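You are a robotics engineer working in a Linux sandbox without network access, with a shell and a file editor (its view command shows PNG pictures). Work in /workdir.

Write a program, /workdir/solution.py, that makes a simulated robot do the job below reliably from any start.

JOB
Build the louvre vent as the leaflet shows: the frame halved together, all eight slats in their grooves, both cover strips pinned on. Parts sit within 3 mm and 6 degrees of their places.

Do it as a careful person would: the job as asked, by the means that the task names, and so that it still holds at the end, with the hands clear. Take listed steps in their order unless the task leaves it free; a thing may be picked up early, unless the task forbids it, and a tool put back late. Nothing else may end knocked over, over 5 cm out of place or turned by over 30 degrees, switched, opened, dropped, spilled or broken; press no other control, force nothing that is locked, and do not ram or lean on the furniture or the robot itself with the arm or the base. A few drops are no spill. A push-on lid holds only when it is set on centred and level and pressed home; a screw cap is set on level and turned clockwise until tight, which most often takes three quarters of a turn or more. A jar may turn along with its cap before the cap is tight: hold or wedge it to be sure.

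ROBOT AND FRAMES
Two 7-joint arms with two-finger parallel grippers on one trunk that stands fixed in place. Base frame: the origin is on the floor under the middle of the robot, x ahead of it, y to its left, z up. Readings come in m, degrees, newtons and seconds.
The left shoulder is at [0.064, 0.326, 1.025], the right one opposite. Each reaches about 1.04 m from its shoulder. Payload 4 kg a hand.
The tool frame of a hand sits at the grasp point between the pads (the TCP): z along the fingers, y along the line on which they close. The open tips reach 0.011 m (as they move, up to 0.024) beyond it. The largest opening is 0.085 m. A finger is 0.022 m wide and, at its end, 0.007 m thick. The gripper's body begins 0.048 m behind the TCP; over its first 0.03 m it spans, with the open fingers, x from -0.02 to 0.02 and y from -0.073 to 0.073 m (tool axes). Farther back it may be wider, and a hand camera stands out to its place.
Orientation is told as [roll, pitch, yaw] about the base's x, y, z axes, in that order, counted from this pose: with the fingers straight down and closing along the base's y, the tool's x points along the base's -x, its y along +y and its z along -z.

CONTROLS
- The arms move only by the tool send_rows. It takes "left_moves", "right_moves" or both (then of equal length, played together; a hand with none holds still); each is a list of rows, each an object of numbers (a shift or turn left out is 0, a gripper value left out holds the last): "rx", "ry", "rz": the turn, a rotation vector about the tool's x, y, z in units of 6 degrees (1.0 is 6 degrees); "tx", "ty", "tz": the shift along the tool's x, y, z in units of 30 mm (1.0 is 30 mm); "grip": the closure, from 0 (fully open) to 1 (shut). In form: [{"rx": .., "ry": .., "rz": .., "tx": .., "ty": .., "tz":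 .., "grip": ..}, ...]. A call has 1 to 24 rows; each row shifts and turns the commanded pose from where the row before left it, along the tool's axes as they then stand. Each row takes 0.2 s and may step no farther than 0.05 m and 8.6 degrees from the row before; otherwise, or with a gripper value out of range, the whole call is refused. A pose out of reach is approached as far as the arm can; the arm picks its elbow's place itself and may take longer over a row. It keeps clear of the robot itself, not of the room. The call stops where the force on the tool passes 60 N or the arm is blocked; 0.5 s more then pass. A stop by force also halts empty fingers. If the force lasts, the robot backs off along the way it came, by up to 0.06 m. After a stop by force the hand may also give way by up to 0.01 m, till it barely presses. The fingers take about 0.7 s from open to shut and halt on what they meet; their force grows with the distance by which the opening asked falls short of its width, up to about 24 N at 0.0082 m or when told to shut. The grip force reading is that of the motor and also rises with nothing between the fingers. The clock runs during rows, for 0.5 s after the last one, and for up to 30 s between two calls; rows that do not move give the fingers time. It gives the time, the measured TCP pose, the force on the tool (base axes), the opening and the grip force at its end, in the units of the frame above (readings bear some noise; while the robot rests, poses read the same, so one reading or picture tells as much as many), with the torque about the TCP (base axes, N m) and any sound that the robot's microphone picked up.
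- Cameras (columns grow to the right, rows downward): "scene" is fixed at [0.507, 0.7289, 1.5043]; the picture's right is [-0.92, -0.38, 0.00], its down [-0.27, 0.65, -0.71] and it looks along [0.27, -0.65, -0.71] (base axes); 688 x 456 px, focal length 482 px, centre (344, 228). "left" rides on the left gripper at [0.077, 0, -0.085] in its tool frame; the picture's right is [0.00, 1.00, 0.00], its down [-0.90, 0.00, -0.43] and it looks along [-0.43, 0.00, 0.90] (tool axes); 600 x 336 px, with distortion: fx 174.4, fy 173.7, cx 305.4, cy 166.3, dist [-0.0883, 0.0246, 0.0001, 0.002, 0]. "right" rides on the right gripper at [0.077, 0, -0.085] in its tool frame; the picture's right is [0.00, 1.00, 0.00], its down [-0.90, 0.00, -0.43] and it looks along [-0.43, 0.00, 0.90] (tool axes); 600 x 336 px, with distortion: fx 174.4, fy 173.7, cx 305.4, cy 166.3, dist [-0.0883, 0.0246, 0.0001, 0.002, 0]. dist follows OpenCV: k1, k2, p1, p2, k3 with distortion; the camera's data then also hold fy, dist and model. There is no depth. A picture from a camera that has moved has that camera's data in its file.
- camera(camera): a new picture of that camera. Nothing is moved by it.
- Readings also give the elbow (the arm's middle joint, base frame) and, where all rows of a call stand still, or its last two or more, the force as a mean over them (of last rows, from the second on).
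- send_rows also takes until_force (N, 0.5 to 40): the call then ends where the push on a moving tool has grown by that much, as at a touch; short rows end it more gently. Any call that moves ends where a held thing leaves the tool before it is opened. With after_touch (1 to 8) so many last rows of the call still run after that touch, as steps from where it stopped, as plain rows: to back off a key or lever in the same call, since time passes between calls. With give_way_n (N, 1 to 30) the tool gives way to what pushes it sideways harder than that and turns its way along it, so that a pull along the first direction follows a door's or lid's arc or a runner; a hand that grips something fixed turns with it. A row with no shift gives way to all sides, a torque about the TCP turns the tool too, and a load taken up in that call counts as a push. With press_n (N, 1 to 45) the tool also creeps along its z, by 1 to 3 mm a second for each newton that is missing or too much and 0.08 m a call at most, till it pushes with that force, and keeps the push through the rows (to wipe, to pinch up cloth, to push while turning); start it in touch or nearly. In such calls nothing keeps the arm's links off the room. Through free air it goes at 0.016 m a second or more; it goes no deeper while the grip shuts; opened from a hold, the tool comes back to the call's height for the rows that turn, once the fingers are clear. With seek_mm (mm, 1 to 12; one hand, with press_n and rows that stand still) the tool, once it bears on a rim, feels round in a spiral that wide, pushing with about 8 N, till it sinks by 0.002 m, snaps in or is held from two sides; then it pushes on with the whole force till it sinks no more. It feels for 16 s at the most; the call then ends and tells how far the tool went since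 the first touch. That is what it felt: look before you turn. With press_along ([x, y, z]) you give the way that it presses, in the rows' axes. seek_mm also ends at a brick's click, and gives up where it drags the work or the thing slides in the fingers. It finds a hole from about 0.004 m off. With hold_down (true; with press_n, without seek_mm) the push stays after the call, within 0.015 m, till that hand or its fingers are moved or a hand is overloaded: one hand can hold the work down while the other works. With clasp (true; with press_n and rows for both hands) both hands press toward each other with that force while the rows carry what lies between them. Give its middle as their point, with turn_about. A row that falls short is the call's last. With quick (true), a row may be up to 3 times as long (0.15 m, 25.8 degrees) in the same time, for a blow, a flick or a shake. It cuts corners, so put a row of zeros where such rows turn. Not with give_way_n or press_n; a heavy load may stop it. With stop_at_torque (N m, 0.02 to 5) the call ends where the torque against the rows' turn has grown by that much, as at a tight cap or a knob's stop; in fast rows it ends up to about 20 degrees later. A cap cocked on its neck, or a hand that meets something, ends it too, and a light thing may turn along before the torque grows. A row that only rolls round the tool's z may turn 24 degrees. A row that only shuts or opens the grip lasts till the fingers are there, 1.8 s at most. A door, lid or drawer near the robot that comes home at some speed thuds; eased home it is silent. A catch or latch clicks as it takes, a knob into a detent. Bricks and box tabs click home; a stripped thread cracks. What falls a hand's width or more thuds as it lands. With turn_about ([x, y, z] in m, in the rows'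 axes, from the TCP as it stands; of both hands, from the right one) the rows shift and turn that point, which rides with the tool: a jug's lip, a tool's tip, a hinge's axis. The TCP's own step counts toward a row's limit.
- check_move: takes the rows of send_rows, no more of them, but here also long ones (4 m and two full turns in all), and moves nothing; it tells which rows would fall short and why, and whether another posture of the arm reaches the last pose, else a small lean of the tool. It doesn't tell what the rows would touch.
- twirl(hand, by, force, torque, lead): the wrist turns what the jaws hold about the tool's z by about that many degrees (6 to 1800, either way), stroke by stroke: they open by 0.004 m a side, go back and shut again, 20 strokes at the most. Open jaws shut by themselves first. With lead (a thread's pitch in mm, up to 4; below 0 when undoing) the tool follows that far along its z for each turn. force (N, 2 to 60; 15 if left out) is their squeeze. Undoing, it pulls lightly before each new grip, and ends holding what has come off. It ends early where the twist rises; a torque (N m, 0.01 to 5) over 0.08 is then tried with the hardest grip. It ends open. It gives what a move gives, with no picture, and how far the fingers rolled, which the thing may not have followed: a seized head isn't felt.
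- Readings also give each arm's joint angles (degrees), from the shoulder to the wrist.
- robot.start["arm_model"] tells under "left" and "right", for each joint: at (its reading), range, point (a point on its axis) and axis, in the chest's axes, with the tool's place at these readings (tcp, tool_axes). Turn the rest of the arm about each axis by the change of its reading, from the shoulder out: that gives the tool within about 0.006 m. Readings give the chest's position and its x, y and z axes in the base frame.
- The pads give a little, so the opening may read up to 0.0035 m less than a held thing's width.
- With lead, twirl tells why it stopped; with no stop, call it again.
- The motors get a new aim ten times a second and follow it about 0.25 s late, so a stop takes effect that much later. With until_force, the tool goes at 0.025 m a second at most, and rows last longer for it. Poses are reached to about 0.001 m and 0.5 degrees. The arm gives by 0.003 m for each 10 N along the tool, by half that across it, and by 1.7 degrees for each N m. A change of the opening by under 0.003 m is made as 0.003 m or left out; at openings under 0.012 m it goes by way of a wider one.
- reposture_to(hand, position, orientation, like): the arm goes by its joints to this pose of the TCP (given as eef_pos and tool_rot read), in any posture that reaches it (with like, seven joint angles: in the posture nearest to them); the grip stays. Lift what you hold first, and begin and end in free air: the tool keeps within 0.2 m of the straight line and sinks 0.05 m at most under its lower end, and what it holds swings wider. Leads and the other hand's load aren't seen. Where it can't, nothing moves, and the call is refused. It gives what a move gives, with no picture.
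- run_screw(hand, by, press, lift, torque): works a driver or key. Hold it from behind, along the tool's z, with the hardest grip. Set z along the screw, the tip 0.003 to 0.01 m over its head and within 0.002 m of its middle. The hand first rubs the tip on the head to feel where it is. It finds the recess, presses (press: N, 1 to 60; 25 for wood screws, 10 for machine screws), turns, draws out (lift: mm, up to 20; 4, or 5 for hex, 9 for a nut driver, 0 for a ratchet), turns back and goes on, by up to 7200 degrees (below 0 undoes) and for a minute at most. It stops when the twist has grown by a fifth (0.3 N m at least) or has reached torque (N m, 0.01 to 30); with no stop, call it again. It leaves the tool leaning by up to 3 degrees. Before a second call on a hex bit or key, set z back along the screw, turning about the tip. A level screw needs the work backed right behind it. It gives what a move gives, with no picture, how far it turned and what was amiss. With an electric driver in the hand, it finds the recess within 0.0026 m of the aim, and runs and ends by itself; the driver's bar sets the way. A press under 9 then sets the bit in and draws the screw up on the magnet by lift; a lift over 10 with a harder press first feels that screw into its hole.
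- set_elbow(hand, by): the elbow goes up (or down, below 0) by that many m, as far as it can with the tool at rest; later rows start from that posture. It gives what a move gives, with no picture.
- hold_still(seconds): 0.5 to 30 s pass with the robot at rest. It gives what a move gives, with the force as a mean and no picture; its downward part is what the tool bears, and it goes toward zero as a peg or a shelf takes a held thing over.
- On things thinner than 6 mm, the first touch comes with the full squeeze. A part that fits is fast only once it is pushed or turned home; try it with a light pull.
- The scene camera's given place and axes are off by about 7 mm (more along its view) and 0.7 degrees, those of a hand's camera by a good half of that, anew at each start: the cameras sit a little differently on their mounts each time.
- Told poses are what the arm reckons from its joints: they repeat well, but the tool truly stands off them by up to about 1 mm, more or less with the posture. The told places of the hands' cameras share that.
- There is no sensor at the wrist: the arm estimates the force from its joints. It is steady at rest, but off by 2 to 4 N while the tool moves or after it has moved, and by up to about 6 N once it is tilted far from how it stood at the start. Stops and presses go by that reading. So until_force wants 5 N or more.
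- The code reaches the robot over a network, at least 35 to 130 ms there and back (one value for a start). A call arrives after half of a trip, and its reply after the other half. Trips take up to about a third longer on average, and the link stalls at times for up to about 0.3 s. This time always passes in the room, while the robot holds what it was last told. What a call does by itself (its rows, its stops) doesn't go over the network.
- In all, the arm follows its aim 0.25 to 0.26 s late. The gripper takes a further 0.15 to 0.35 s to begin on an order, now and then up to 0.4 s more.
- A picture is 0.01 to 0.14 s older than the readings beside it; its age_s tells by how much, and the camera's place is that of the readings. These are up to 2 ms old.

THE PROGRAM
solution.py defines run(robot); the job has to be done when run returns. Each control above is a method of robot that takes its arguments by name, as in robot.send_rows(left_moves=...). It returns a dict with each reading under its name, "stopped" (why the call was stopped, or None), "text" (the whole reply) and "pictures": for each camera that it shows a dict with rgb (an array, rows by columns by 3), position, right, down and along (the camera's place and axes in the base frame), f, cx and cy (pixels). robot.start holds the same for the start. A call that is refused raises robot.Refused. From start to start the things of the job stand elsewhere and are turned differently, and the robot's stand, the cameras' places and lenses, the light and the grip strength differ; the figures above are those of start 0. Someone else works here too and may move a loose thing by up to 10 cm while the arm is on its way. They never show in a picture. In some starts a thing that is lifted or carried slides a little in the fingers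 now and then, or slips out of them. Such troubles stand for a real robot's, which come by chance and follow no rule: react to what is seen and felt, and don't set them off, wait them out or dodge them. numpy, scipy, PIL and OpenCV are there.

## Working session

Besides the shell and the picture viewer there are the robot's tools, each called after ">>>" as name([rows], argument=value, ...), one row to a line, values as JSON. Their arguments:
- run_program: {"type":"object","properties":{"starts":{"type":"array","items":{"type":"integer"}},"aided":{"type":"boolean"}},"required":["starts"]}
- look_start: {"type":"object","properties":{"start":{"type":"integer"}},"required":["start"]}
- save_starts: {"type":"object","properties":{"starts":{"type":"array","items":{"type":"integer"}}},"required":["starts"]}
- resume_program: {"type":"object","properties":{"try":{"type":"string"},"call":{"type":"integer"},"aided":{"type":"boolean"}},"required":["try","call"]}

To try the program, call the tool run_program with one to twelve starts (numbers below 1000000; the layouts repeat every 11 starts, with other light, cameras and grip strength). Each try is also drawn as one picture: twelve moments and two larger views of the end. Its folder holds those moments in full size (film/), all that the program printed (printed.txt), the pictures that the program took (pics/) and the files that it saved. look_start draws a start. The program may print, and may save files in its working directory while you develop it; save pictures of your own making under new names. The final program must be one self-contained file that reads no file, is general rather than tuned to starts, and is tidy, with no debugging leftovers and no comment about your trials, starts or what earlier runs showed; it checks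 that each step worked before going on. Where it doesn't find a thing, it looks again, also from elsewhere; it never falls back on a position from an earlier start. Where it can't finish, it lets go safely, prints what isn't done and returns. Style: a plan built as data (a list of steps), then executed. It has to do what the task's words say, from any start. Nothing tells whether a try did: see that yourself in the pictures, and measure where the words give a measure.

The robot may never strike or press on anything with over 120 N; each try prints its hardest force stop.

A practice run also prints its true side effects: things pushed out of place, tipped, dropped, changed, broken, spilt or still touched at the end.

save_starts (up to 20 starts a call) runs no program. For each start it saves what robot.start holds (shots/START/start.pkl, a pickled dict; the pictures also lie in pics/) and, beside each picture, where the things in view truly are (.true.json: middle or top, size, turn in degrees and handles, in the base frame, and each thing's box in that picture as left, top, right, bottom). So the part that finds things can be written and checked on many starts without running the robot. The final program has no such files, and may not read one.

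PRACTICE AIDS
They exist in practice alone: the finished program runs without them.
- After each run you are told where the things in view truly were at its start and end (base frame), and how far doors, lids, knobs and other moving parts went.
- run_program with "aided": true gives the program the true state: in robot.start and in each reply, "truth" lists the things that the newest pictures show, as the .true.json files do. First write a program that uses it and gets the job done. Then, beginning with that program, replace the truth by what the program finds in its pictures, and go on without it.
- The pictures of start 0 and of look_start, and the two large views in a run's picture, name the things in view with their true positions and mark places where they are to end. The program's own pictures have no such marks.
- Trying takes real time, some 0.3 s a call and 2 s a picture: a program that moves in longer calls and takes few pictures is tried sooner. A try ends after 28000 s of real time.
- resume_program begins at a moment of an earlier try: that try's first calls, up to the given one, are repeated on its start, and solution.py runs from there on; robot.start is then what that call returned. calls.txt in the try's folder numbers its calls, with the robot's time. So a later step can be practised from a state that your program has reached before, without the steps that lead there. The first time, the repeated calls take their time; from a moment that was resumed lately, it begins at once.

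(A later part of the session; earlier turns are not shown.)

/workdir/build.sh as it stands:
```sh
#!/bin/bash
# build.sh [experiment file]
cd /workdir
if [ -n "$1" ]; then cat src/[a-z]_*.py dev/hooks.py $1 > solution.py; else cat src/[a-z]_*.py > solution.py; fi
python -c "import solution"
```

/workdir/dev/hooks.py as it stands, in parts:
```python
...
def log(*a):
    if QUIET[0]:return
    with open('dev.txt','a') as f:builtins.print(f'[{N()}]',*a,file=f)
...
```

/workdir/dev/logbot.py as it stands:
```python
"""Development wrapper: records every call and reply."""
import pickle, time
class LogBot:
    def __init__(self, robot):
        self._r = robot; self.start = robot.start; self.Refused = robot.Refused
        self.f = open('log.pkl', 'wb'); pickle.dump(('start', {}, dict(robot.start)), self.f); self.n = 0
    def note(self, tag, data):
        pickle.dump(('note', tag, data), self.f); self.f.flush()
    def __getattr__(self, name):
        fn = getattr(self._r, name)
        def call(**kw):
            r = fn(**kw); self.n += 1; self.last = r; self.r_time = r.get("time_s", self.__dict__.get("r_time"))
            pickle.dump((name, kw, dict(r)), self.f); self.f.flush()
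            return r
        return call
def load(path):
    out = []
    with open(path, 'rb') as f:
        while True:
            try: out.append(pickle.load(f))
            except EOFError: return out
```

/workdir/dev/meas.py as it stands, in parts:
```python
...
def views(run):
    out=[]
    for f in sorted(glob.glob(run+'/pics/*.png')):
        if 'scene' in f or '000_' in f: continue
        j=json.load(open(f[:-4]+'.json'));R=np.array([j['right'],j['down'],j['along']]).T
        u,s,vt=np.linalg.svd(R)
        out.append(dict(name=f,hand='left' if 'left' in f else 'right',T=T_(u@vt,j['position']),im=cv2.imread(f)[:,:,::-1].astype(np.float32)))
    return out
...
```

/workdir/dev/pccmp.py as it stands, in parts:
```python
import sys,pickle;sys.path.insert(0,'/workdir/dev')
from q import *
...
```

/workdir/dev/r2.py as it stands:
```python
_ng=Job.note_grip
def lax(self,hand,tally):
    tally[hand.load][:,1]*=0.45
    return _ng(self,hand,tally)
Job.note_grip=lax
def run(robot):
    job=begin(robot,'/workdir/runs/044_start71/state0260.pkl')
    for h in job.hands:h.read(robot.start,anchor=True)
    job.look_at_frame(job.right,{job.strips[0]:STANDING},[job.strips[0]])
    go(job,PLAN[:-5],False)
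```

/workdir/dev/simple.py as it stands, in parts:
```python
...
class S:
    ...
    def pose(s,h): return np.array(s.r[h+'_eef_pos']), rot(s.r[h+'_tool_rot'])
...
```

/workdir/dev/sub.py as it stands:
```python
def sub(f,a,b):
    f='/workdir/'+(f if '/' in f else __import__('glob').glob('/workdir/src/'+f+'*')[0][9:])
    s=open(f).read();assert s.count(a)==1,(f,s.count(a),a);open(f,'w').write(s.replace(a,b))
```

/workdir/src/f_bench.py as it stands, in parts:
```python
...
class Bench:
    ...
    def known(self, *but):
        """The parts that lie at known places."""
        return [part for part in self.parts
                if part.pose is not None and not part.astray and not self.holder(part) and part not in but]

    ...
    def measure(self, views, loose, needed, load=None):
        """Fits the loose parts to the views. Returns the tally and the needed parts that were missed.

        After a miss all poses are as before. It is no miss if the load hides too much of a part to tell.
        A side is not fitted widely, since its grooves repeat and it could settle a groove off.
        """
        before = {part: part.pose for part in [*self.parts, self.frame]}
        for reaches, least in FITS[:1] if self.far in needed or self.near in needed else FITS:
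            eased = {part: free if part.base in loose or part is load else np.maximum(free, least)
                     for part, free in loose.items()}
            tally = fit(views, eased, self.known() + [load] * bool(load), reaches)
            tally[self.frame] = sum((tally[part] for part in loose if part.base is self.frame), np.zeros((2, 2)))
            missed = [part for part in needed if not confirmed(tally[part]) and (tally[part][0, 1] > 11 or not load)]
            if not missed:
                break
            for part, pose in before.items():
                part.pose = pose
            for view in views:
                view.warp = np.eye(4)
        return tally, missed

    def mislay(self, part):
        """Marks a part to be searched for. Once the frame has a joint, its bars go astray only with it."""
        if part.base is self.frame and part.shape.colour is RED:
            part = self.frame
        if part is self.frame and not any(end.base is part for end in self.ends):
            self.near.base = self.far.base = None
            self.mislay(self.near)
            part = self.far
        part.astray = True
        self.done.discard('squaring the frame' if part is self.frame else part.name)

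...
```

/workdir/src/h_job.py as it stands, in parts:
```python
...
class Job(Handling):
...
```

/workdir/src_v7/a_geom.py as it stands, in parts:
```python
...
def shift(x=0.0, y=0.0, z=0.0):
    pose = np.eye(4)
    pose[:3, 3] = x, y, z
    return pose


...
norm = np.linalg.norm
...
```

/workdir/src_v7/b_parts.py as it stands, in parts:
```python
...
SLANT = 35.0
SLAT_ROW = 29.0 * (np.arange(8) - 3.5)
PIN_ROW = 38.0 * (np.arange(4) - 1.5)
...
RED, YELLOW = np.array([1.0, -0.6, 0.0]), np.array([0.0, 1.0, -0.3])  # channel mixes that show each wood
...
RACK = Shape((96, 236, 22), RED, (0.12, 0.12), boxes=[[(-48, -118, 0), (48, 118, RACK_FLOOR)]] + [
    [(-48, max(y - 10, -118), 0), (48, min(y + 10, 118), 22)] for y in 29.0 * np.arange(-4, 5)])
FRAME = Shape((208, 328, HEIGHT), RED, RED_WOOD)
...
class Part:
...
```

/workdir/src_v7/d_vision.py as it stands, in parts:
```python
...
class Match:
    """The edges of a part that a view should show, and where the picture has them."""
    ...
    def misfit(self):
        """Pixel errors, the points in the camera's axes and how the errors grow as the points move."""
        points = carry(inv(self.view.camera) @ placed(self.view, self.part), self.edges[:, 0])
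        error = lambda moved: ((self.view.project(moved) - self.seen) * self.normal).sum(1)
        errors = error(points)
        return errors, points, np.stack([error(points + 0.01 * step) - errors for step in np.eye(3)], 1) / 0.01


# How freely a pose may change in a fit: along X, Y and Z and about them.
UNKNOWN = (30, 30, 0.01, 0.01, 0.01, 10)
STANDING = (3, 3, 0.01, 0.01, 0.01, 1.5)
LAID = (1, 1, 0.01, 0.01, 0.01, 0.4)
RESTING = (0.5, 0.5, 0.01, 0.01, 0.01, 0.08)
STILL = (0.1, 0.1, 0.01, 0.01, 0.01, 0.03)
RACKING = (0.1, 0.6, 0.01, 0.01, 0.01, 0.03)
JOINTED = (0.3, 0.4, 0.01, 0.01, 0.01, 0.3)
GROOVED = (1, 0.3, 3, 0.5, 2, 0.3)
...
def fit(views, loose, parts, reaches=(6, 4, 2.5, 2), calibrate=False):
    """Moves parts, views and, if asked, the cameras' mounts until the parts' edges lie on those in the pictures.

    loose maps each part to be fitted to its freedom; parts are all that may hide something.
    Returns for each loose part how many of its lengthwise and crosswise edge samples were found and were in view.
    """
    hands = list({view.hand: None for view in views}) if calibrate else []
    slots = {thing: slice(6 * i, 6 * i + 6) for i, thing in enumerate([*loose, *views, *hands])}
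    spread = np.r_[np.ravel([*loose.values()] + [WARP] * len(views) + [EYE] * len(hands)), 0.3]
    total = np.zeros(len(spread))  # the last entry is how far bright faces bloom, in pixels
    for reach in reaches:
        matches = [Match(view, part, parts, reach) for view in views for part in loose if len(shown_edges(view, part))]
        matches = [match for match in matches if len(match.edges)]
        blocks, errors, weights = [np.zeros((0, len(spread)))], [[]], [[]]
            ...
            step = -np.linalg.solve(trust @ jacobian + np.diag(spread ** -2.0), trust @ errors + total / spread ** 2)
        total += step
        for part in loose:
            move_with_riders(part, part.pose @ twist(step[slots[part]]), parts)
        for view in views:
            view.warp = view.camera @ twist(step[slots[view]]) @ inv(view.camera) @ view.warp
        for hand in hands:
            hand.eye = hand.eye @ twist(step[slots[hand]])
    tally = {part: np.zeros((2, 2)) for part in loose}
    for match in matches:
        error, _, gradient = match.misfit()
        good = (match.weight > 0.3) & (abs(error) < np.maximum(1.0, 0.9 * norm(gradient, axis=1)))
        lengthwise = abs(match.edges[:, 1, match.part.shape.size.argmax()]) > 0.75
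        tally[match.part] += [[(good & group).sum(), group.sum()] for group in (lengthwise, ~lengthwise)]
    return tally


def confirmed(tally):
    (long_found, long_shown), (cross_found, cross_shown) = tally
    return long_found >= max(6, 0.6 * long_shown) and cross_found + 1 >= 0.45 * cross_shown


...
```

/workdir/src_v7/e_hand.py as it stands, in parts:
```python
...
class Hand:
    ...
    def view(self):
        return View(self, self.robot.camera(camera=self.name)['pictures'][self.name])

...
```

```bash
cd /workdir && grep -h 'far side \|near side ' runs/053_start72/dev.txt | grep '\[\[' | cut -c1-170 | head -40; echo; grep -h 'far side \|near side ' runs/053_start74/dev.txt | grep '\[\[' | cut -c1-170 | head -40
```

```text
[32]        near side  [ 0.23 -0.23  0.   -0.   -0.   -0.03] [[118, 118], [58, 58]]  TRUE [0.  0.5 0.3]
[50]        near side  [-1.15  0.29  0.   -0.   -0.    0.27] [[118, 118], [58, 58]]  TRUE [-0.2  0.4  0.3]
[56]        near side HELD [ 0.27 -0.35  0.22 -0.08  0.21 -0.03] [[55, 55], [23, 23]]  TRUE [ 0.4  0.3 -0.8]
[61]        near side  [ 0.19 -0.29  0.   -0.   -0.    0.06] [[114, 114], [55, 55]]  TRUE [-0.2  0.5  0.3]
[63]        far side  [-0.22  0.54  0.   -0.   -0.    0.04] [[124, 124], [63, 63]]  TRUE [0.5 0.3 0.3]
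[69]        far side HELD [ 0.62  3.18 -1.49 -1.53  0.44 -0.58] [[58, 65], [25, 29]]  TRUE [ 0.7 59.  -0.7] BIG at [0.753, 0.068, 0.766] yaw -100.0 tilt 1
[74]        far side  [ 0.48  0.2   0.   -0.    0.   -0.3 ] [[91, 121], [39, 63]]  TRUE [ 0.4 58.3  0.3] BIG at [0.75, 0.065, 0.762] yaw -99.0 tilt 0
[76]        near side  [-0.05  0.13  0.   -0.   -0.   -0.02] [[118, 118], [58, 58]]  TRUE [-0.1  0.4  0.3]
[82]        far side  [-0.3  -0.12  0.   -0.   -0.   -0.08] [[70, 75], [40, 42]]  TRUE [ 0.6 58.4  0.3] BIG at [0.75, 0.065, 0.762] yaw -99.0 tilt 0
[82]        near side HELD [ 0.32 -0.26  0.27 -0.02  0.23 -0.12] [[54, 54], [22, 22]]  TRUE [-0.3  0.2 -0.3]
[87]        near side  [-0.04  0.23  0.   -0.   -0.    0.05] [[113, 113], [50, 50]]  TRUE [-0.1 -0.1  0.3]
[87]        far side  [-0.01  0.41  0.    0.   -0.    0.15] [[91, 102], [37, 49]]  TRUE [ 0.7 58.   0.3] BIG at [0.75, 0.065, 0.762] yaw -99.0 tilt 0
[91]        far side  [ 0.18  0.01  0.   -0.   -0.   -0.1 ] [[147, 176], [59, 96]]  TRUE [ 0.4 58.   0.3] BIG at [0.75, 0.065, 0.762] yaw -99.0 tilt 0
[91]        near side  [-0.01  0.12  0.   -0.   -0.    0.01] [[177, 177], [94, 96]]  TRUE [-0.1 -0.2  0.3]
[111]        far side  [ 0.54 -0.62  0.    0.    0.   -0.13] [[148, 176], [58, 95]]  TRUE [ 0.5 58.   0.3] BIG at [0.75, 0.065, 0.762] yaw -99.0 tilt 0
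[111]        near side  [ 0.63 -0.72  0.   -0.    0.   -0.12] [[176, 176], [96, 96]]  TRUE [-0.1 -0.2  0.3]
[118]        far side  [ 0.05  0.44 -0.    0.    0.   -0.02] [[0, 0], [15, 30]] missed TRUE [ 0.4 57.6  0.3] BIG at [0.75, 0.065, 0.762] yaw -99.0 tilt 0
[118]        near side  [ 0.05  0.42  0.    0.    0.   -0.02] [[69, 70], [32, 33]]  TRUE [-0.1 -0.6  0.3]
[138]        far side  [ 0.02 -0.53  0.   -0.    0.    0.04] [[147, 176], [56, 93]]  TRUE [ 0.5 58.1  0.3] BIG at [0.75, 0.065, 0.762] yaw -99.0 tilt 0
[138]        near side  [-0.95 -0.43  0.   -0.    0.    0.08] [[177, 177], [93, 96]]  TRUE [-0.3  0.6  0.3]
[145]        far side  [-0.16  0.6  -0.    0.    0.   -0.  ] [[0, 0], [15, 30]] missed TRUE [ 0.6 57.5  0.3] BIG at [0.75, 0.065, 0.762] yaw -99.0 tilt 0
[145]        near side  [-0.16  0.55  0.01  0.    0.   -0.01] [[69, 71], [33, 34]]  TRUE [-0.2  0.1  0.3]
[165]        far side  [-0.03 -0.4   0.   -0.   -0.   -0.03] [[147, 176], [56, 96]]  TRUE [ 0.6 57.9  0.3] BIG at [0.75, 0.065, 0.762] yaw -99.0 tilt 0
[165]        near side  [-0.31 -1.31  0.   -0.   -0.   -0.36] [[177, 177], [93, 96]]  TRUE [0.3 0.4 0.3]
[172]        far side  [-0.03  0.56 -0.    0.    0.    0.02] [[0, 0], [15, 30]] missed TRUE [ 0.7 57.3  0.3] BIG at [0.75, 0.065, 0.762] yaw -99.0 tilt 0
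[172]        near side  [-0.03  0.43  0.    0.    0.    0.02] [[68, 68], [30, 31]]  TRUE [ 0.3 -0.   0.3]
[192]        far side  [ 0.09 -0.56  0.   -0.    0.   -0.  ] [[148, 176], [59, 96]]  TRUE [ 0.6 57.9  0.3] BIG at [0.75, 0.065, 0.762] yaw -99.0 tilt 0
[192]        near side  [-0.58  0.28  0.   -0.    0.   -0.05] [[176, 176], [96, 96]]  TRUE [-0.2  0.5  0.3]
[199]        far side  [ 0.11  0.5  -0.    0.    0.    0.05] [[0, 0], [18, 30]] missed TRUE [ 0.5 57.4  0.3] BIG at [0.75, 0.065, 0.762] yaw -99.0 tilt 0
[199]        near side  [0.11 0.34 0.   0.   0.   0.04] [[68, 69], [32, 33]]  TRUE [-0.3  0.2  0.3]
[219]        far side  [-0.23 -0.41  0.   -0.   -0.   -0.06] [[146, 175], [55, 96]]  TRUE [ 0.7 57.8  0.3] BIG at [0.75, 0.065, 0.762] yaw -99.0 tilt 0
[219]        near side  [-0.85 -0.47 -0.   -0.   -0.   -0.77] [[177, 177], [95, 96]]  TRUE [ 0.7 -0.4  0.3]
[221]        near side  [ 0.24  0.02  0.   -0.   -0.    0.1 ] [[120, 120], [58, 58]]  TRUE [ 0.4 -0.4  0.3]
[227]        far side  [-0.45 -0.45  0.   -0.   -0.    0.  ] [[69, 74], [39, 42]]  TRUE [ 1.2 58.3  0.3] BIG at [0.75, 0.065, 0.762] yaw -99.0 tilt 0
[227]        near side HELD [ 0.26 -0.33 -0.61 -0.19  0.19 -0.08] [[55, 55], [23, 23]]  TRUE [0.4 0.5 0.1]
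[232]        near side  [ 0.09 -0.1   0.   -0.   -0.    0.04] [[114, 114], [55, 55]]  TRUE [0.2 0.6 0.3]
[232]        far side  [-0.01  0.03  0.    0.   -0.    0.1 ] [[92, 102], [38, 49]]  TRUE [ 1.3 58.2  0.3] BIG at [0.75, 0.065, 0.762] yaw -99.0 tilt 0
[236]        far side  [ 0.74  0.15  0.    0.   -0.   -0.11] [[148, 176], [56, 96]]  TRUE [ 0.4 58.1  0.3] BIG at [0.75, 0.065, 0.762] yaw -99.0 tilt 0
[236]        near side  [ 0.34  0.26  0.   -0.    0.    0.02] [[177, 177], [94, 96]]  TRUE [-0.1  0.3  0.3]
[243]        far side  [ 0.03  0.72 -0.    0.    0.   -0.01] [[0, 0], [18, 30]] missed TRUE [ 0.4 57.4  0.3] BIG at [0.75, 0.065, 0.762] yaw -99.0 tilt 0

[32]        far side  [ 0.07  0.33  0.   -0.    0.   -0.04] [[122, 124], [58, 58]]  TRUE [-0.4  0.3  0.3]
[38]        far side HELD [ 0.26  0.01 -0.48 -0.97  0.2   0.07] [[45, 60], [0, 29]] missed TRUE [  0.  -23.2  -0.3] BIG at [0.774, -0.04, 0.768] yaw -102.0 tilt 0
[43]        far side  [ 0.12  4.48  0.   -0.    0.   -0.02] [[111, 120], [44, 58]]  TRUE [ -0.5 -28.3   0.3] BIG at [0.773, -0.04, 0.762] yaw -102.0 tilt 0
[45]        near side  [ 0.07 -0.5   0.   -0.    0.   -0.04] [[123, 123], [63, 63]]  TRUE [-0.2  0.6  0.3]
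[51]        far side  [-0.9  -0.05  0.   -0.   -0.    0.04] [[92, 96], [36, 42]]  TRUE [  0.4 -28.3   0.3] BIG at [0.773, -0.04, 0.762] yaw -102.0 tilt 0
[51]        near side HELD [ 0.35 -0.01 -5.37 -0.13  0.26 -0.1 ] [[28, 64], [0, 23]] missed TRUE [ 0.6 39.5  0.5] BIG at [0.632, 0.059, 0.762] yaw -103.0 tilt 0
[56]        near side  [-0.01  0.   -0.    0.   -0.   -0.18] [[58, 118], [0, 53]] missed TRUE [ 0.4 40.3  0.3] BIG at [0.632, 0.061, 0.762] yaw -102.0 tilt 0
[56]        far side  [ 0.09 -0.16  0.   -0.   -0.   -0.05] [[95, 105], [36, 47]]  TRUE [  0.3 -28.1   0.3] BIG at [0.773, -0.04, 0.762] yaw -102.0 tilt 0
[70]        near side  [-0.35 -0.3   0.   -0.   -0.    0.01] [[121, 123], [61, 62]]  TRUE [-0.1  1.2  0.3]
[88]        near side  [-0.42 -0.07  0.   -0.   -0.   -0.08] [[119, 123], [59, 60]]  TRUE [0.1 0.9 0.3]
[94]        far side  [-1.14 -0.91  0.   -0.   -0.    0.09] [[77, 81], [34, 41]]  TRUE [  0.4 -28.4   0.3] BIG at [0.773, -0.04, 0.762] yaw -102.0 tilt 0
[94]        near side HELD [ 0.19 -0.07  0.3  -0.07  0.11 -0.23] [[56, 59], [22, 23]]  TRUE [0.2 1.  0.1]
[99]        near side  [ 0.41  0.11  0.   -0.   -0.    0.15] [[118, 118], [58, 58]]  TRUE [0.2 0.8 0.3]
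[99]        far side  [-0.03  0.06  0.   -0.   -0.   -0.02] [[94, 106], [35, 52]]  TRUE [  0.4 -28.5   0.3] BIG at [0.773, -0.04, 0.762] yaw -102.0 tilt 0
[103]        far side  [ 0.48  0.36  0.   -0.    0.   -0.  ] [[159, 179], [62, 96]]  TRUE [ -0.1 -28.8   0.3] BIG at [0.773, -0.04, 0.762] yaw -102.0 tilt 0
[103]        near side  [ 0.27  0.35  0.   -0.    0.   -0.08] [[177, 177], [96, 96]]  TRUE [-0.1  0.4  0.3]
[123]        far side  [ 0.04 -0.39  0.   -0.   -0.   -0.05] [[159, 180], [61, 96]]  TRUE [  0.  -28.9   0.3] BIG at [0.773, -0.04, 0.762] yaw -102.0 tilt 0
[123]        near side  [-0.11 -0.14 -0.   -0.   -0.    0.07] [[178, 178], [93, 96]]  TRUE [-0.   0.4  0.3]
[130]        far side  [ 0.43  0.55 -0.    0.    0.    0.08] [[0, 0], [15, 30]] missed TRUE [ -0.5 -29.4   0.3] BIG at [0.773, -0.04, 0.762] yaw -102.0 tilt 0
[130]        near side  [0.43 0.28 0.   0.   0.   0.08] [[65, 65], [32, 32]]  TRUE [-0.4  0.1  0.3]
[184]        far side  [ 0.88  0.04  0.   -0.    0.    0.7 ] [[159, 179], [62, 96]]  TRUE [  0.4 -28.4   0.3] BIG at [0.777, -0.04, 0.762] yaw -102.0 tilt 0
[184]        near side  [-0.07  0.04  0.   -0.    0.    0.33] [[178, 178], [96, 96]]  TRUE [0.3 1.  0.3]
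[191]        far side  [-0.06  0.32 -0.    0.    0.    0.  ] [[0, 0], [13, 28]] missed TRUE [  0.5 -28.7   0.3] BIG at [0.777, -0.04, 0.762] yaw -102.0 tilt 0
[191]        near side  [-0.07  0.26  0.    0.    0.   -0.  ] [[66, 67], [32, 32]]  TRUE [0.4 0.8 0.3]
[245]        far side  [ 0.84 -0.18  0.   -0.    0.    0.66] [[159, 179], [62, 96]]  TRUE [ -0.3 -28.    0.3] BIG at [0.779, -0.04, 0.762] yaw -102.0 tilt 0
[245]        near side  [ 0.64 -0.11  0.   -0.    0.    0.34] [[178, 178], [96, 96]]  TRUE [0.2 0.2 0.3]
[252]        far side  [ 0.01  0.33 -0.    0.    0.    0.03] [[0, 0], [12, 27]] missed TRUE [ -0.4 -28.4   0.3] BIG at [0.779, -0.04, 0.762] yaw -102.0 tilt 0
[252]        near side  [0.   0.19 0.   0.   0.   0.03] [[64, 67], [32, 32]]  TRUE [0.2 0.  0.3]
[302]        far side  [ 0.31 -0.42  0.    0.    0.    0.88] [[160, 181], [62, 96]]  TRUE [ -0.4 -28.1   0.3] BIG at [0.778, -0.048, 0.762] yaw -101.0 tilt 0
[302]        near side  [ 0.52 -0.58  0.    0.    0.   -0.32] [[178, 178], [95, 96]]  TRUE [-0.5  0.9  0.3]
[304]        near side  [-0.09 -0.23  0.   -0.   -0.   -0.01] [[123, 123], [62, 63]]  TRUE [-0.5  1.1  0.3]
[310]        far side  [-0.72 -0.52  0.   -0.   -0.    0.02] [[92, 97], [36, 42]]  TRUE [  0.3 -27.6   0.3] BIG at [0.778, -0.048, 0.762] yaw -101.0 tilt 0
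[310]        near side HELD [ 0.23 -0.12 -0.28  0.03  0.15 -0.12] [[54, 59], [22, 23]]  TRUE [0.7 0.6 0.2]
[315]        near side  [ 0.33 -0.03  0.   -0.   -0.    0.19] [[118, 118], [58, 58]]  TRUE [0.3 1.1 0.3]
[315]        far side  [ 0.36  0.25  0.    0.   -0.   -0.01] [[94, 105], [35, 52]]  TRUE [ -0.  -27.8   0.3] BIG at [0.778, -0.048, 0.762] yaw -101.0 tilt 0
[319]        far side  [ 0.24  0.27  0.   -0.   -0.   -0.  ] [[159, 179], [62, 96]]  TRUE [ -0.3 -28.1   0.3] BIG at [0.778, -0.048, 0.762] yaw -101.0 tilt 0
[319]        near side  [ 0.15  0.28  0.   -0.   -0.    0.04] [[177, 177], [96, 96]]  TRUE [0.1 0.8 0.3]
[359]        far side  [-0.01  3.58  0.   -0.   -0.   -0.3 ] [[158, 178], [60, 96]]  TRUE [  0.2 -27.9   0.3] BIG at [0.779, -0.044, 0.762] yaw -101.0 tilt 0
[359]        near side  [ 0.16 -0.3   0.   -0.   -0.   -0.04] [[178, 178], [96, 96]]  TRUE [0.2 0.8 0.3]
[361]        near side  [-0.32 -0.32  0.   -0.    0.    0.07] [[122, 123], [63, 63]]  TRUE [0.5 1.1 0.3]
```

```bash
cd /workdir && python fits.py 053_start72 74 91 && cat dev/r2.py && cat dev/sub.py && cat src/e_hand.py
```

```text
Traceback (most recent call last):
  File "/workdir/fits.py", line 9, in <module>
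    cv2.imwrite('/workdir/v/a.png',np.vstack([np.hstack(ims[i:i+cols]) for i in range(0,len(ims),cols)]))
                                              ~~~~~~~~~^^^^^^^^^^^^^^^
ValueError: all the input array dimensions except for the concatenation axis must match exactly, but along dimension 0, the array at index 0 has size 504 and the array at index 1 has size 1008
```

```bash
cd /workdir && cat dev/sub.py && cp -r src src_v8 && grep -n '29\b\|29\.0' src/*.py && cat > /tmp/ed.py <<'EOF'
import sys; sys.path.insert(0,'/workdir/dev')
from sub import sub
sub('d_v','''        return errors, points, np.stack([error(points + 0.01 * step) - errors for step in np.eye(3)], 1) / 0.01
''','''        return errors, points, np.stack([error(points + 0.01 * step) - errors for step in np.eye(3)], 1) / 0.01

    def tally(self):
        """How many of the lengthwise and of the crosswise edge samples were found, and were in view."""
        if not len(self.edges):
            return np.zeros((2, 2))
        error, _, gradient = self.misfit()
        good = (self.weight > 0.3) & (abs(error) < np.maximum(1.0, 0.9 * norm(gradient, axis=1)))
        lengthwise = abs(self.edges[:, 1, self.part.shape.size.argmax()]) > 0.75
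        return np.array([[(good & group).sum(), group.sum()] for group in (lengthwise, ~lengthwise)])
''')
sub('d_v','''    tally = {part: np.zeros((2, 2)) for part in loose}
    for match in matches:
        error, _, gradient = match.misfit()
        good = (match.weight > 0.3) & (abs(error) < np.maximum(1.0, 0.9 * norm(gradient, axis=1)))
        lengthwise = abs(match.edges[:, 1, match.part.shape.size.argmax()]) > 0.75
        tally[match.part] += [[(good & group).sum(), group.sum()] for group in (lengthwise, ~lengthwise)]
    return tally
''','''    return {part: sum((match.tally() for match in matches if match.part is part), np.zeros((2, 2))) for part in loose}
''')
sub('d_v','''    loose maps each part to be fitted to its freedom; parts are all that may hide something.
    Returns for each loose part how many of its lengthwise and crosswise edge samples were found and were in view.
''','''    loose maps each part to be fitted to its freedom; parts are all that may hide something.
    Returns the tally of each loose part's edges.
''')
sub('b_','''SLAT_ROW = 29.0 * (np.arange(8) - 3.5)''','''PITCH = 29.0                    # of the grooves, and of the slots in the rack
SLAT_ROW = PITCH * (np.arange(8) - 3.5)''')
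sub('b_','''for y in 29.0 * np.arange(-4, 5)])''','''for y in PITCH * np.arange(-4, 5)])''')
sub('f_','''            missed = [part for part in needed if not confirmed(tally[part]) and (tally[part][0, 1] > 11 or not load)]
''','''            missed = [part for part in needed if self.grooves_off(part, views)
                      or not confirmed(tally[part]) and (tally[part][0, 1] > 11 or not load)]
''')
sub('f_','''    def mislay(self, part):
        """Marks a part to be searched for. Once the frame has a joint, its bars go astray only with it."""
        if part.base is self.frame and part.shape.colour is RED:
            part = self.frame
        if part is self.frame and not any(end.base is part for end in self.ends):
''','''    def grooves_off(self, part, views):
        """Whether a part is a side that no end holds yet, and shows clearly better some grooves farther along."""
        def score(grooves):
            stand_in = Part('', part.shape, part.pose @ shift(y=PITCH * grooves))
            parts = [stand_in, *self.known(part), *views[-1].held]
            found, shown = sum(Match(view, stand_in, parts, 2).tally() for view in views).sum(0)
            return 2 * found - shown

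        return part in (self.far, self.near) and not self.has_joint() and max(map(score, range(-4, 5))) > score(0) + 20

    def has_joint(self):
        return any(end.base is self.frame for end in self.ends)

    def mislay(self, part):
        """Marks a part to be searched for. Once the frame has a joint, its bars go astray only with it."""
        if part.base is self.frame and part.shape.colour is RED:
            part = self.frame
        if part is self.frame and not self.has_joint():
''')
EOF
python /tmp/ed.py; grep -n 'held' src/*.py | grep -v '"""' ; awk 'length>120' src/*.py
```

```text
def sub(f,a,b):
    f='/workdir/'+(f if '/' in f else __import__('glob').glob('/workdir/src/'+f+'*')[0][9:])
    s=open(f).read();assert s.count(a)==1,(f,s.count(a),a);open(f,'w').write(s.replace(a,b))
src/b_parts.py:10:SLAT_ROW = 29.0 * (np.arange(8) - 3.5)
src/b_parts.py:147:    [(-48, max(y - 10, -118), 0), (48, min(y + 10, 118), 22)] for y in 29.0 * np.arange(-4, 5)])
src/h_job.py:50:        for y, angle in [(-20, 0), (-50, 0)] + [(-60, angle) for angle in range(4, 29, 2)]:
src/h_job.py:179:        strokes = [seat(2, 45), seat(-1.8, 45), seat(-1.5, 38)], [seat(-0.6, 29 if slat is self.slats[-1] else 12)]
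src/b_parts.py:99:        self.edges, self.held_edges = np.reshape(edges, (-1, 3, 3)), np.reshape([*edges, *in_hand], (-1, 3, 3))
src/d_vision.py:27:        self.held = [Part('', hand.load.shape, hand.load.pose)] if hand.load else []
src/d_vision.py:72:    return part.shape.held_edges if part is view.hand.load else part.shape.edges
src/d_wsearch.py:31:        self.view, known = view, known + view.held
src/e_hand.py:29:        self.load, self.grip = None, None  # the held part and its pose in the tool's axes
src/f_bench.py:157:            parts = [stand_in, *self.known(part), *views[-1].held]
src/g_handling.py:5:Leg = namedtuple('Leg', 'pose hold rest')  # a held part goes to pose, to be taken over at hold or to rest there
src/g_handling.py:7:BLURRED = {SLAT: np.inf, STRIP: 5.0}       # up to this slide, the grasp tells a held part's place better than a look
src/g_handling.py:104:            held_at = carry(inv(middle) @ giving, 24 * UP)[0]
src/g_handling.py:106:            beside = sorted(held_at + [-48, 48], key=abs)
```

```bash
cd /workdir && cat >> dev/hooks.py <<'EOF'
_goff=Job.grooves_off
def _g(self,part,views):
    r=_goff(self,part,views)
    if part in(self.far,self.near) and not self.has_joint():
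        S=[]
        for k in range(-4,5):
            s=Part('',part.shape,part.pose@shift(y=PITCH*k));f,n=sum(Match(v,s,[s,*self.known(part),*views[-1].held],2).tally() for v in views).sum(0);S.append(int(2*f-n))
        log('GROOVES',part.name,r,'margin',max(S[:4]+S[5:])-S[4],S)
    return r
Job.grooves_off=_g
EOF
./build.sh dev/x3.py
```

```text
(no output)
```

>>> run_program(starts=[72,74], aided=true)

```text
start 72: the program ran to its end; ended at 1358 s after 852 calls; force stops 0; side effects: none; picture: runs/054_start72/film.png
truly, at the start (base frame, m): far vent side middle [0.86, 0.005, 0.762], turned -93.0 degrees; near vent side middle [0.701, -0.022, 0.762], turned -97.0 degrees; vent end middle [0.657, -0.23, 0.762], turned -85.0 degrees; cover strip middle [0.742, -0.352, 0.746], turned -1.0 degrees; vent end middle [0.742, -0.279, 0.762], turned -88.0 degrees; cover strip middle [0.72, -0.427, 0.746], turned -7.0 degrees; louvre slat middle [0.788, 0.415, 0.769], turned -104.0 degrees; louvre slat middle [0.781, 0.387, 0.769], turned -104.0 degrees; louvre slat middle [0.774, 0.358, 0.769], turned -104.0 degrees; louvre slat middle [0.767, 0.33, 0.769], turned -104.0 degrees; louvre slat middle [0.76, 0.302, 0.769], turned -104.0 degrees; louvre slat middle [0.753, 0.274, 0.769], turned -104.0 degrees; louvre slat middle [0.746, 0.246, 0.769], turned -104.0 degrees; louvre slat middle [0.739, 0.218, 0.769], turned -104.0 degrees; headed pin middle [0.623, 0.38, 0.769], turned -90.0 degrees; headed pin middle [0.624, 0.342, 0.769], turned -90.0 degrees
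truly, at the end (base frame, m): far vent side middle [0.742, 0.013, 0.762], turned -98.0 degrees; near vent side middle [0.584, 0.035, 0.762], turned -98.0 degrees; vent end middle [0.683, 0.163, 0.762], turned -98.0 degrees; cover strip middle [0.743, 0.013, 0.79], turned 82.0 degrees; vent end middle [0.643, -0.115, 0.762], turned -98.0 degrees; cover strip middle [0.584, 0.036, 0.79], turned 82.0 degrees; louvre slat middle [0.648, -0.076, 0.764], turned -98.0 degrees; louvre slat middle [0.652, -0.048, 0.764], turned -98.0 degrees; louvre slat middle [0.656, -0.019, 0.764], turned -98.0 degrees; louvre slat middle [0.661, 0.01, 0.764], turned -98.0 degrees; louvre slat middle [0.665, 0.038, 0.764], turned -98.0 degrees; louvre slat middle [0.669, 0.067, 0.764], turned -98.0 degrees; louvre slat middle [0.672, 0.096, 0.764], turned -98.0 degrees; louvre slat middle [0.677, 0.124, 0.764], turned -98.0 degrees; headed pin middle [0.763, 0.152, 0.789], turned -71.0 degrees; headed pin middle [0.564, -0.103, 0.789], turned -110.0 degrees
[32] MOVED belief near side [-33.65  26.62]
[36] far side: the near side was not caught
[63] MOVED belief far side [ -8.18 -60.64]
[74] far side: the far side is not where it was
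[127] MOVED belief end 1 [-26.57 -13.31]
[131] end 1: the end 1 was not caught
[189] MOVED belief end 2 [69.23  0.65]
[194] end 2: the end 2 has slid in the fingers
[211] end 2: the end 2 is not where it was
[263] slat 1: the slat 1 is not where it was
[299] MOVED belief slat 2 [ 96.16 -17.66]
[303] slat 2: the slat 2 was not caught
[432] MOVED belief cover strip 1 [ -0.1  -34.98]
[442] cover strip 1: the cover strip 1 is not where it was
[468] MOVED belief cover strip 2 [  0.83 -72.74]
[478] cover strip 2: the cover strip 2 is not where it was
[539] MOVED belief pin 1 [ -0.33 -21.3 ]
[543] pin 1: the pin 1 was not caught
[628] pin 1: the pin 1 is not home
[685] MOVED belief pin 2 [ 0.2  71.15]
[714] pin 3: the pin block is not where it was
[770] pin 4: the pin 4 was not caught
[847] The louvre vent is built.
[852] VERDICT 0.7 1.9 1.8 0.8 0.8 1.6 1.3 1.0 1.6 1.3 1.6 1.8 0.9 1.3 1.4 ? ? 0.9

start 74: the program ran to its end; ended at 1062 s after 611 calls; force stops 0; side effects: none; picture: runs/054_start74/film.png
truly, at the start (base frame, m): far vent side middle [0.794, -0.025, 0.762], turned -104.0 degrees; near vent side middle [0.626, -0.037, 0.762], turned -108.0 degrees; vent end middle [0.736, -0.229, 0.762], turned -88.0 degrees; cover strip middle [0.738, -0.343, 0.746], turned 1.0 degrees; vent end middle [0.717, -0.283, 0.762], turned -83.0 degrees; cover strip middle [0.8, -0.453, 0.746], turned 12.0 degrees; louvre slat middle [0.736, 0.422, 0.769], turned -92.0 degrees; louvre slat middle [0.735, 0.393, 0.769], turned -92.0 degrees; louvre slat middle [0.733, 0.364, 0.769], turned -92.0 degrees; louvre slat middle [0.732, 0.335, 0.769], turned -92.0 degrees; louvre slat middle [0.731, 0.306, 0.769], turned -92.0 degrees; louvre slat middle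 [0.73, 0.277, 0.769], turned -92.0 degrees; louvre slat middle [0.728, 0.248, 0.769], turned -92.0 degrees; louvre slat middle [0.727, 0.219, 0.769], turned -92.0 degrees; headed pin middle [0.577, 0.283, 0.769], turned -93.0 degrees; headed pin middle [0.575, 0.246, 0.769], turned -93.0 degrees
truly, at the end (base frame, m): far vent side middle [0.78, -0.015, 0.762], turned -102.0 degrees; near vent side middle [0.622, 0.017, 0.762], turned -102.0 degrees; vent end middle [0.73, 0.139, 0.762], turned -102.0 degrees; cover strip middle [0.78, -0.015, 0.79], turned 78.0 degrees; vent end middle [0.672, -0.136, 0.762], turned -102.0 degrees; cover strip middle [0.623, 0.018, 0.79], turned 78.0 degrees; louvre slat middle [0.679, -0.098, 0.764], turned -101.0 degrees; louvre slat middle [0.685, -0.07, 0.764], turned -101.0 degrees; louvre slat middle [0.692, -0.041, 0.764], turned -101.0 degrees; louvre slat middle [0.698, -0.013, 0.764], turned -101.0 degrees; louvre slat middle [0.703, 0.015, 0.764], turned -101.0 degrees; louvre slat middle [0.709, 0.044, 0.764], turned -101.0 degrees; louvre slat middle [0.715, 0.072, 0.764], turned -101.0 degrees; louvre slat middle [0.721, 0.1, 0.764], turned -101.0 degrees; headed pin middle [0.651, 0.155, 0.789], turned -76.0 degrees; headed pin middle [0.594, -0.12, 0.789], turned -110.0 degrees
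[32] MOVED belief far side [ 0.72 23.81]
[43] far side: the far side is not where it was
[93] far side: the far side is not where it was
[157] MOVED belief near side [  0.47 -62.2 ]
[168] near side: the near side is not where it was
[259] slat 1: the slat 1 is not where it was
[392] MOVED belief cover strip 1 [ 1.35 66.39]
[402] cover strip 1: the holes of the cover strip 1 are not over those of the frame
[440] cover strip 2: the cover strip 2 slipped out of the fingers
[496] MOVED belief pin 2 [  1.27 -42.46]
[501] pin 2: the pin 2 was not caught
[606] The louvre vent is built.
[611] VERDICT 2.1 0.4 1.2 2.0 1.1 0.8 1.6 1.2 0.7 1.3 1.0 0.7 1.5 2.1 1.1 1.3 ? ?
```

```bash
cd /workdir; ./build.sh; grep -h GROOVES runs/054_start7*/dev.txt | cut -c1-140; ./lg 054_start74 40 200 | head -80
```

```text
[32] GROOVES near side False margin -43 [80, 100, 118, 129, 172, 124, 104, 84, 64]
[50] GROOVES near side False margin -46 [78, 100, 118, 130, 176, 129, 110, 90, 71]
[61] GROOVES near side False margin -37 [74, 92, 114, 124, 163, 126, 103, 84, 64]
[63] GROOVES far side False margin -50 [75, 94, 114, 126, 187, 137, 116, 94, 74]
[74] GROOVES far side True margin 76 [-4, 16, 34, 47, 75, 95, 151, 101, 86]
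[98] GROOVES far side False margin -33 [73, 93, 111, 128, 173, 140, 115, 95, 76]
[108] GROOVES far side False margin -42 [69, 87, 106, 119, 170, 128, 112, 92, 73]
[110] GROOVES near side False margin -49 [80, 100, 119, 129, 178, 129, 112, 92, 72]
[116] GROOVES far side False margin -1 [50, 68, 86, 103, 116, 115, 101, 76, 63]
[121] GROOVES near side False margin -44 [73, 95, 113, 125, 170, 126, 105, 85, 65]
[121] GROOVES far side False margin -24 [57, 77, 97, 108, 153, 129, 106, 88, 68]
[125] GROOVES far side False margin -100 [84, 120, 159, 172, 272, 164, 164, 139, 91]
[125] GROOVES near side False margin -100 [78, 116, 151, 167, 267, 164, 152, 129, 92]
[145] GROOVES far side False margin -101 [87, 123, 159, 171, 272, 164, 164, 137, 93]
[145] GROOVES near side False margin -97 [81, 119, 155, 171, 268, 164, 152, 131, 90]
[32] GROOVES far side False margin -46 [75, 97, 117, 122, 180, 134, 110, 93, 73]
[43] GROOVES far side True margin 42 [95, 117, 127, 169, 127, 105, 83, 65, 47]
[93] GROOVES far side False margin 0 [-2, -3, -3, -10, -2, -15, -14, -10, -10]
[144] GROOVES far side False margin -53 [62, 82, 100, 118, 171, 116, 105, 88, 72]
[155] GROOVES far side False margin -49 [73, 92, 110, 126, 177, 128, 110, 90, 73]
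[157] GROOVES near side False margin -53 [82, 98, 121, 131, 184, 130, 110, 91, 71]
[163] GROOVES far side False margin 0 [61, 80, 103, 118, 139, 139, 120, 98, 78]
[168] GROOVES near side True margin 81 [19, 37, 57, 77, 91, 115, 172, 122, 106]
[168] GROOVES far side False margin -30 [62, 81, 101, 115, 157, 127, 104, 86, 66]
[192] GROOVES near side False margin -42 [77, 96, 118, 126, 170, 128, 106, 92, 71]
[197] GROOVES far side False margin 0 [63, 78, 101, 116, 137, 137, 118, 94, 74]
[202] GROOVES near side False margin -46 [78, 99, 117, 129, 175, 127, 101, 83, 63]
[202] GROOVES far side False margin -25 [63, 83, 103, 113, 148, 123, 99, 81, 59]
[206] GROOVES far side False margin -104 [85, 119, 150, 169, 273, 161, 160, 135, 94]
[206] GROOVES near side False margin -102 [84, 122, 159, 173, 275, 164, 160, 139, 92]
[43] GROOVES far side True margin 42 [95, 117, 127, 169, 127, 105, 83, 65, 47]
[43] PRINT far side: the far side is not where it was
[53] SEARCH 5 80000 share 0.54 [773.14 -40.36 762.01] tilt 179 7s TRUE [0.4 1.3 0. ]
[53] STANDS_READY False
[53] ---- begin far side
[54] CAN_FOLLOW True 15s
[54] CHOOSE_ROUTE [array([700., -16., 862.]), array([700.,  16., 831.]), array([778., -17., 740.])] 15s
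[54] CHOOSE_PINCH ('right', np.float64(1.4), np.float64(20.0), 39, array([   8.65,   -9.16,   -8.98, -108.4 ,  101.5 ,  -15.23]), array([   0.  ,   -9.16,  -11.
[64] FEEL 0.0
[67] CAN_FOLLOW True
[67] CHOOSE_ROUTE [array([700., -16., 862.]), array([700.,  16., 831.]), array([778., -17., 740.])]
[88] FEEL 8.1
[93] GROOVES far side False margin 0 [-2, -3, -3, -10, -2, -15, -14, -10, -10]
[93] PRINT far side: the far side is not where it was
[103] SEARCH 5 80000 share 0.64 [778.51 -20.81 762.29] tilt 179 7s TRUE [-0.3  0.9  0.3]
[103] STANDS_READY False
[103] ---- begin far side
[104] CAN_FOLLOW True 16s
[104] CHOOSE_ROUTE [array([700., -16., 862.]), array([700.,  16., 831.]), array([778., -17., 740.])] 16s
[104] CHOOSE_PINCH ('right', np.float64(1.4), np.float64(20.0), 39, array([   8.65,   -9.16,   -8.98, -108.4 ,  101.5 ,  -15.23]), array([   0.  ,   -9.16,  -11
[114] FEEL 0.0
[117] CAN_FOLLOW True
[117] CHOOSE_ROUTE [array([700., -16., 862.]), array([700.,  16., 831.]), array([778., -17., 740.])]
[139] FEEL 3.4 6s
[144] GROOVES far side False margin -53 [62, 82, 100, 118, 171, 116, 105, 88, 72]
[150]        far side HELD [ 0.2  -0.28 -0.3  -0.    0.11  0.12] [[60, 60], [29, 29]]  TRUE [ 0.7  0.7 -0. ]
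[150] NOTE_GRIP 0.8
[155] GROOVES far side False margin -49 [73, 92, 110, 126, 177, 128, 110, 90, 73]
[155] ---- begin near side
[157] GROOVES near side False margin -53 [82, 98, 121, 131, 184, 130, 110, 91, 71]
[163]        near side HELD [ 0.34  0.02 -1.92  0.86  0.24 -0.04] [[43, 60], [0, 23]] missed TRUE [ 0.  64.1  1.2] BIG at [0.635, 0.079, 0.768] yaw -102.0 tilt 
[163] GROOVES far side False margin 0 [61, 80, 103, 118, 139, 139, 120, 98, 78]
[163] NOTE_GRIP 4.5
[168] GROOVES near side True margin 81 [19, 37, 57, 77, 91, 115, 172, 122, 106]
[168] GROOVES far side False margin -30 [62, 81, 101, 115, 157, 127, 104, 86, 66]
[168] PRINT near side: the near side is not where it was
[179] SEARCH 5 80000 share 0.53 [634.49  75.72 762.19] tilt 179 7s TRUE [0.2 3.3 0.2] BIG at [0.635, 0.079, 0.762] yaw -102.0 tilt 0
[189] SEARCH 5 30000 share 0.57 [635.43  79.22 762.41] tilt 1 6s TRUE [ 0.4  0.3 -0.4]
[189] STANDS_READY True
[189] ---- begin near side
[192] GROOVES near side False margin -42 [77, 96, 118, 126, 170, 128, 106, 92, 71]
[197]        near side HELD [ 0.3   0.17 -1.59  0.69  0.21 -0.04] [[57, 59], [21, 22]]  TRUE [ 0.6 -0.5  1.6]
[197] GROOVES far side False margin 0 [63, 78, 101, 116, 137, 137, 118, 94, 74]
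[197] NOTE_GRIP 3.6
```

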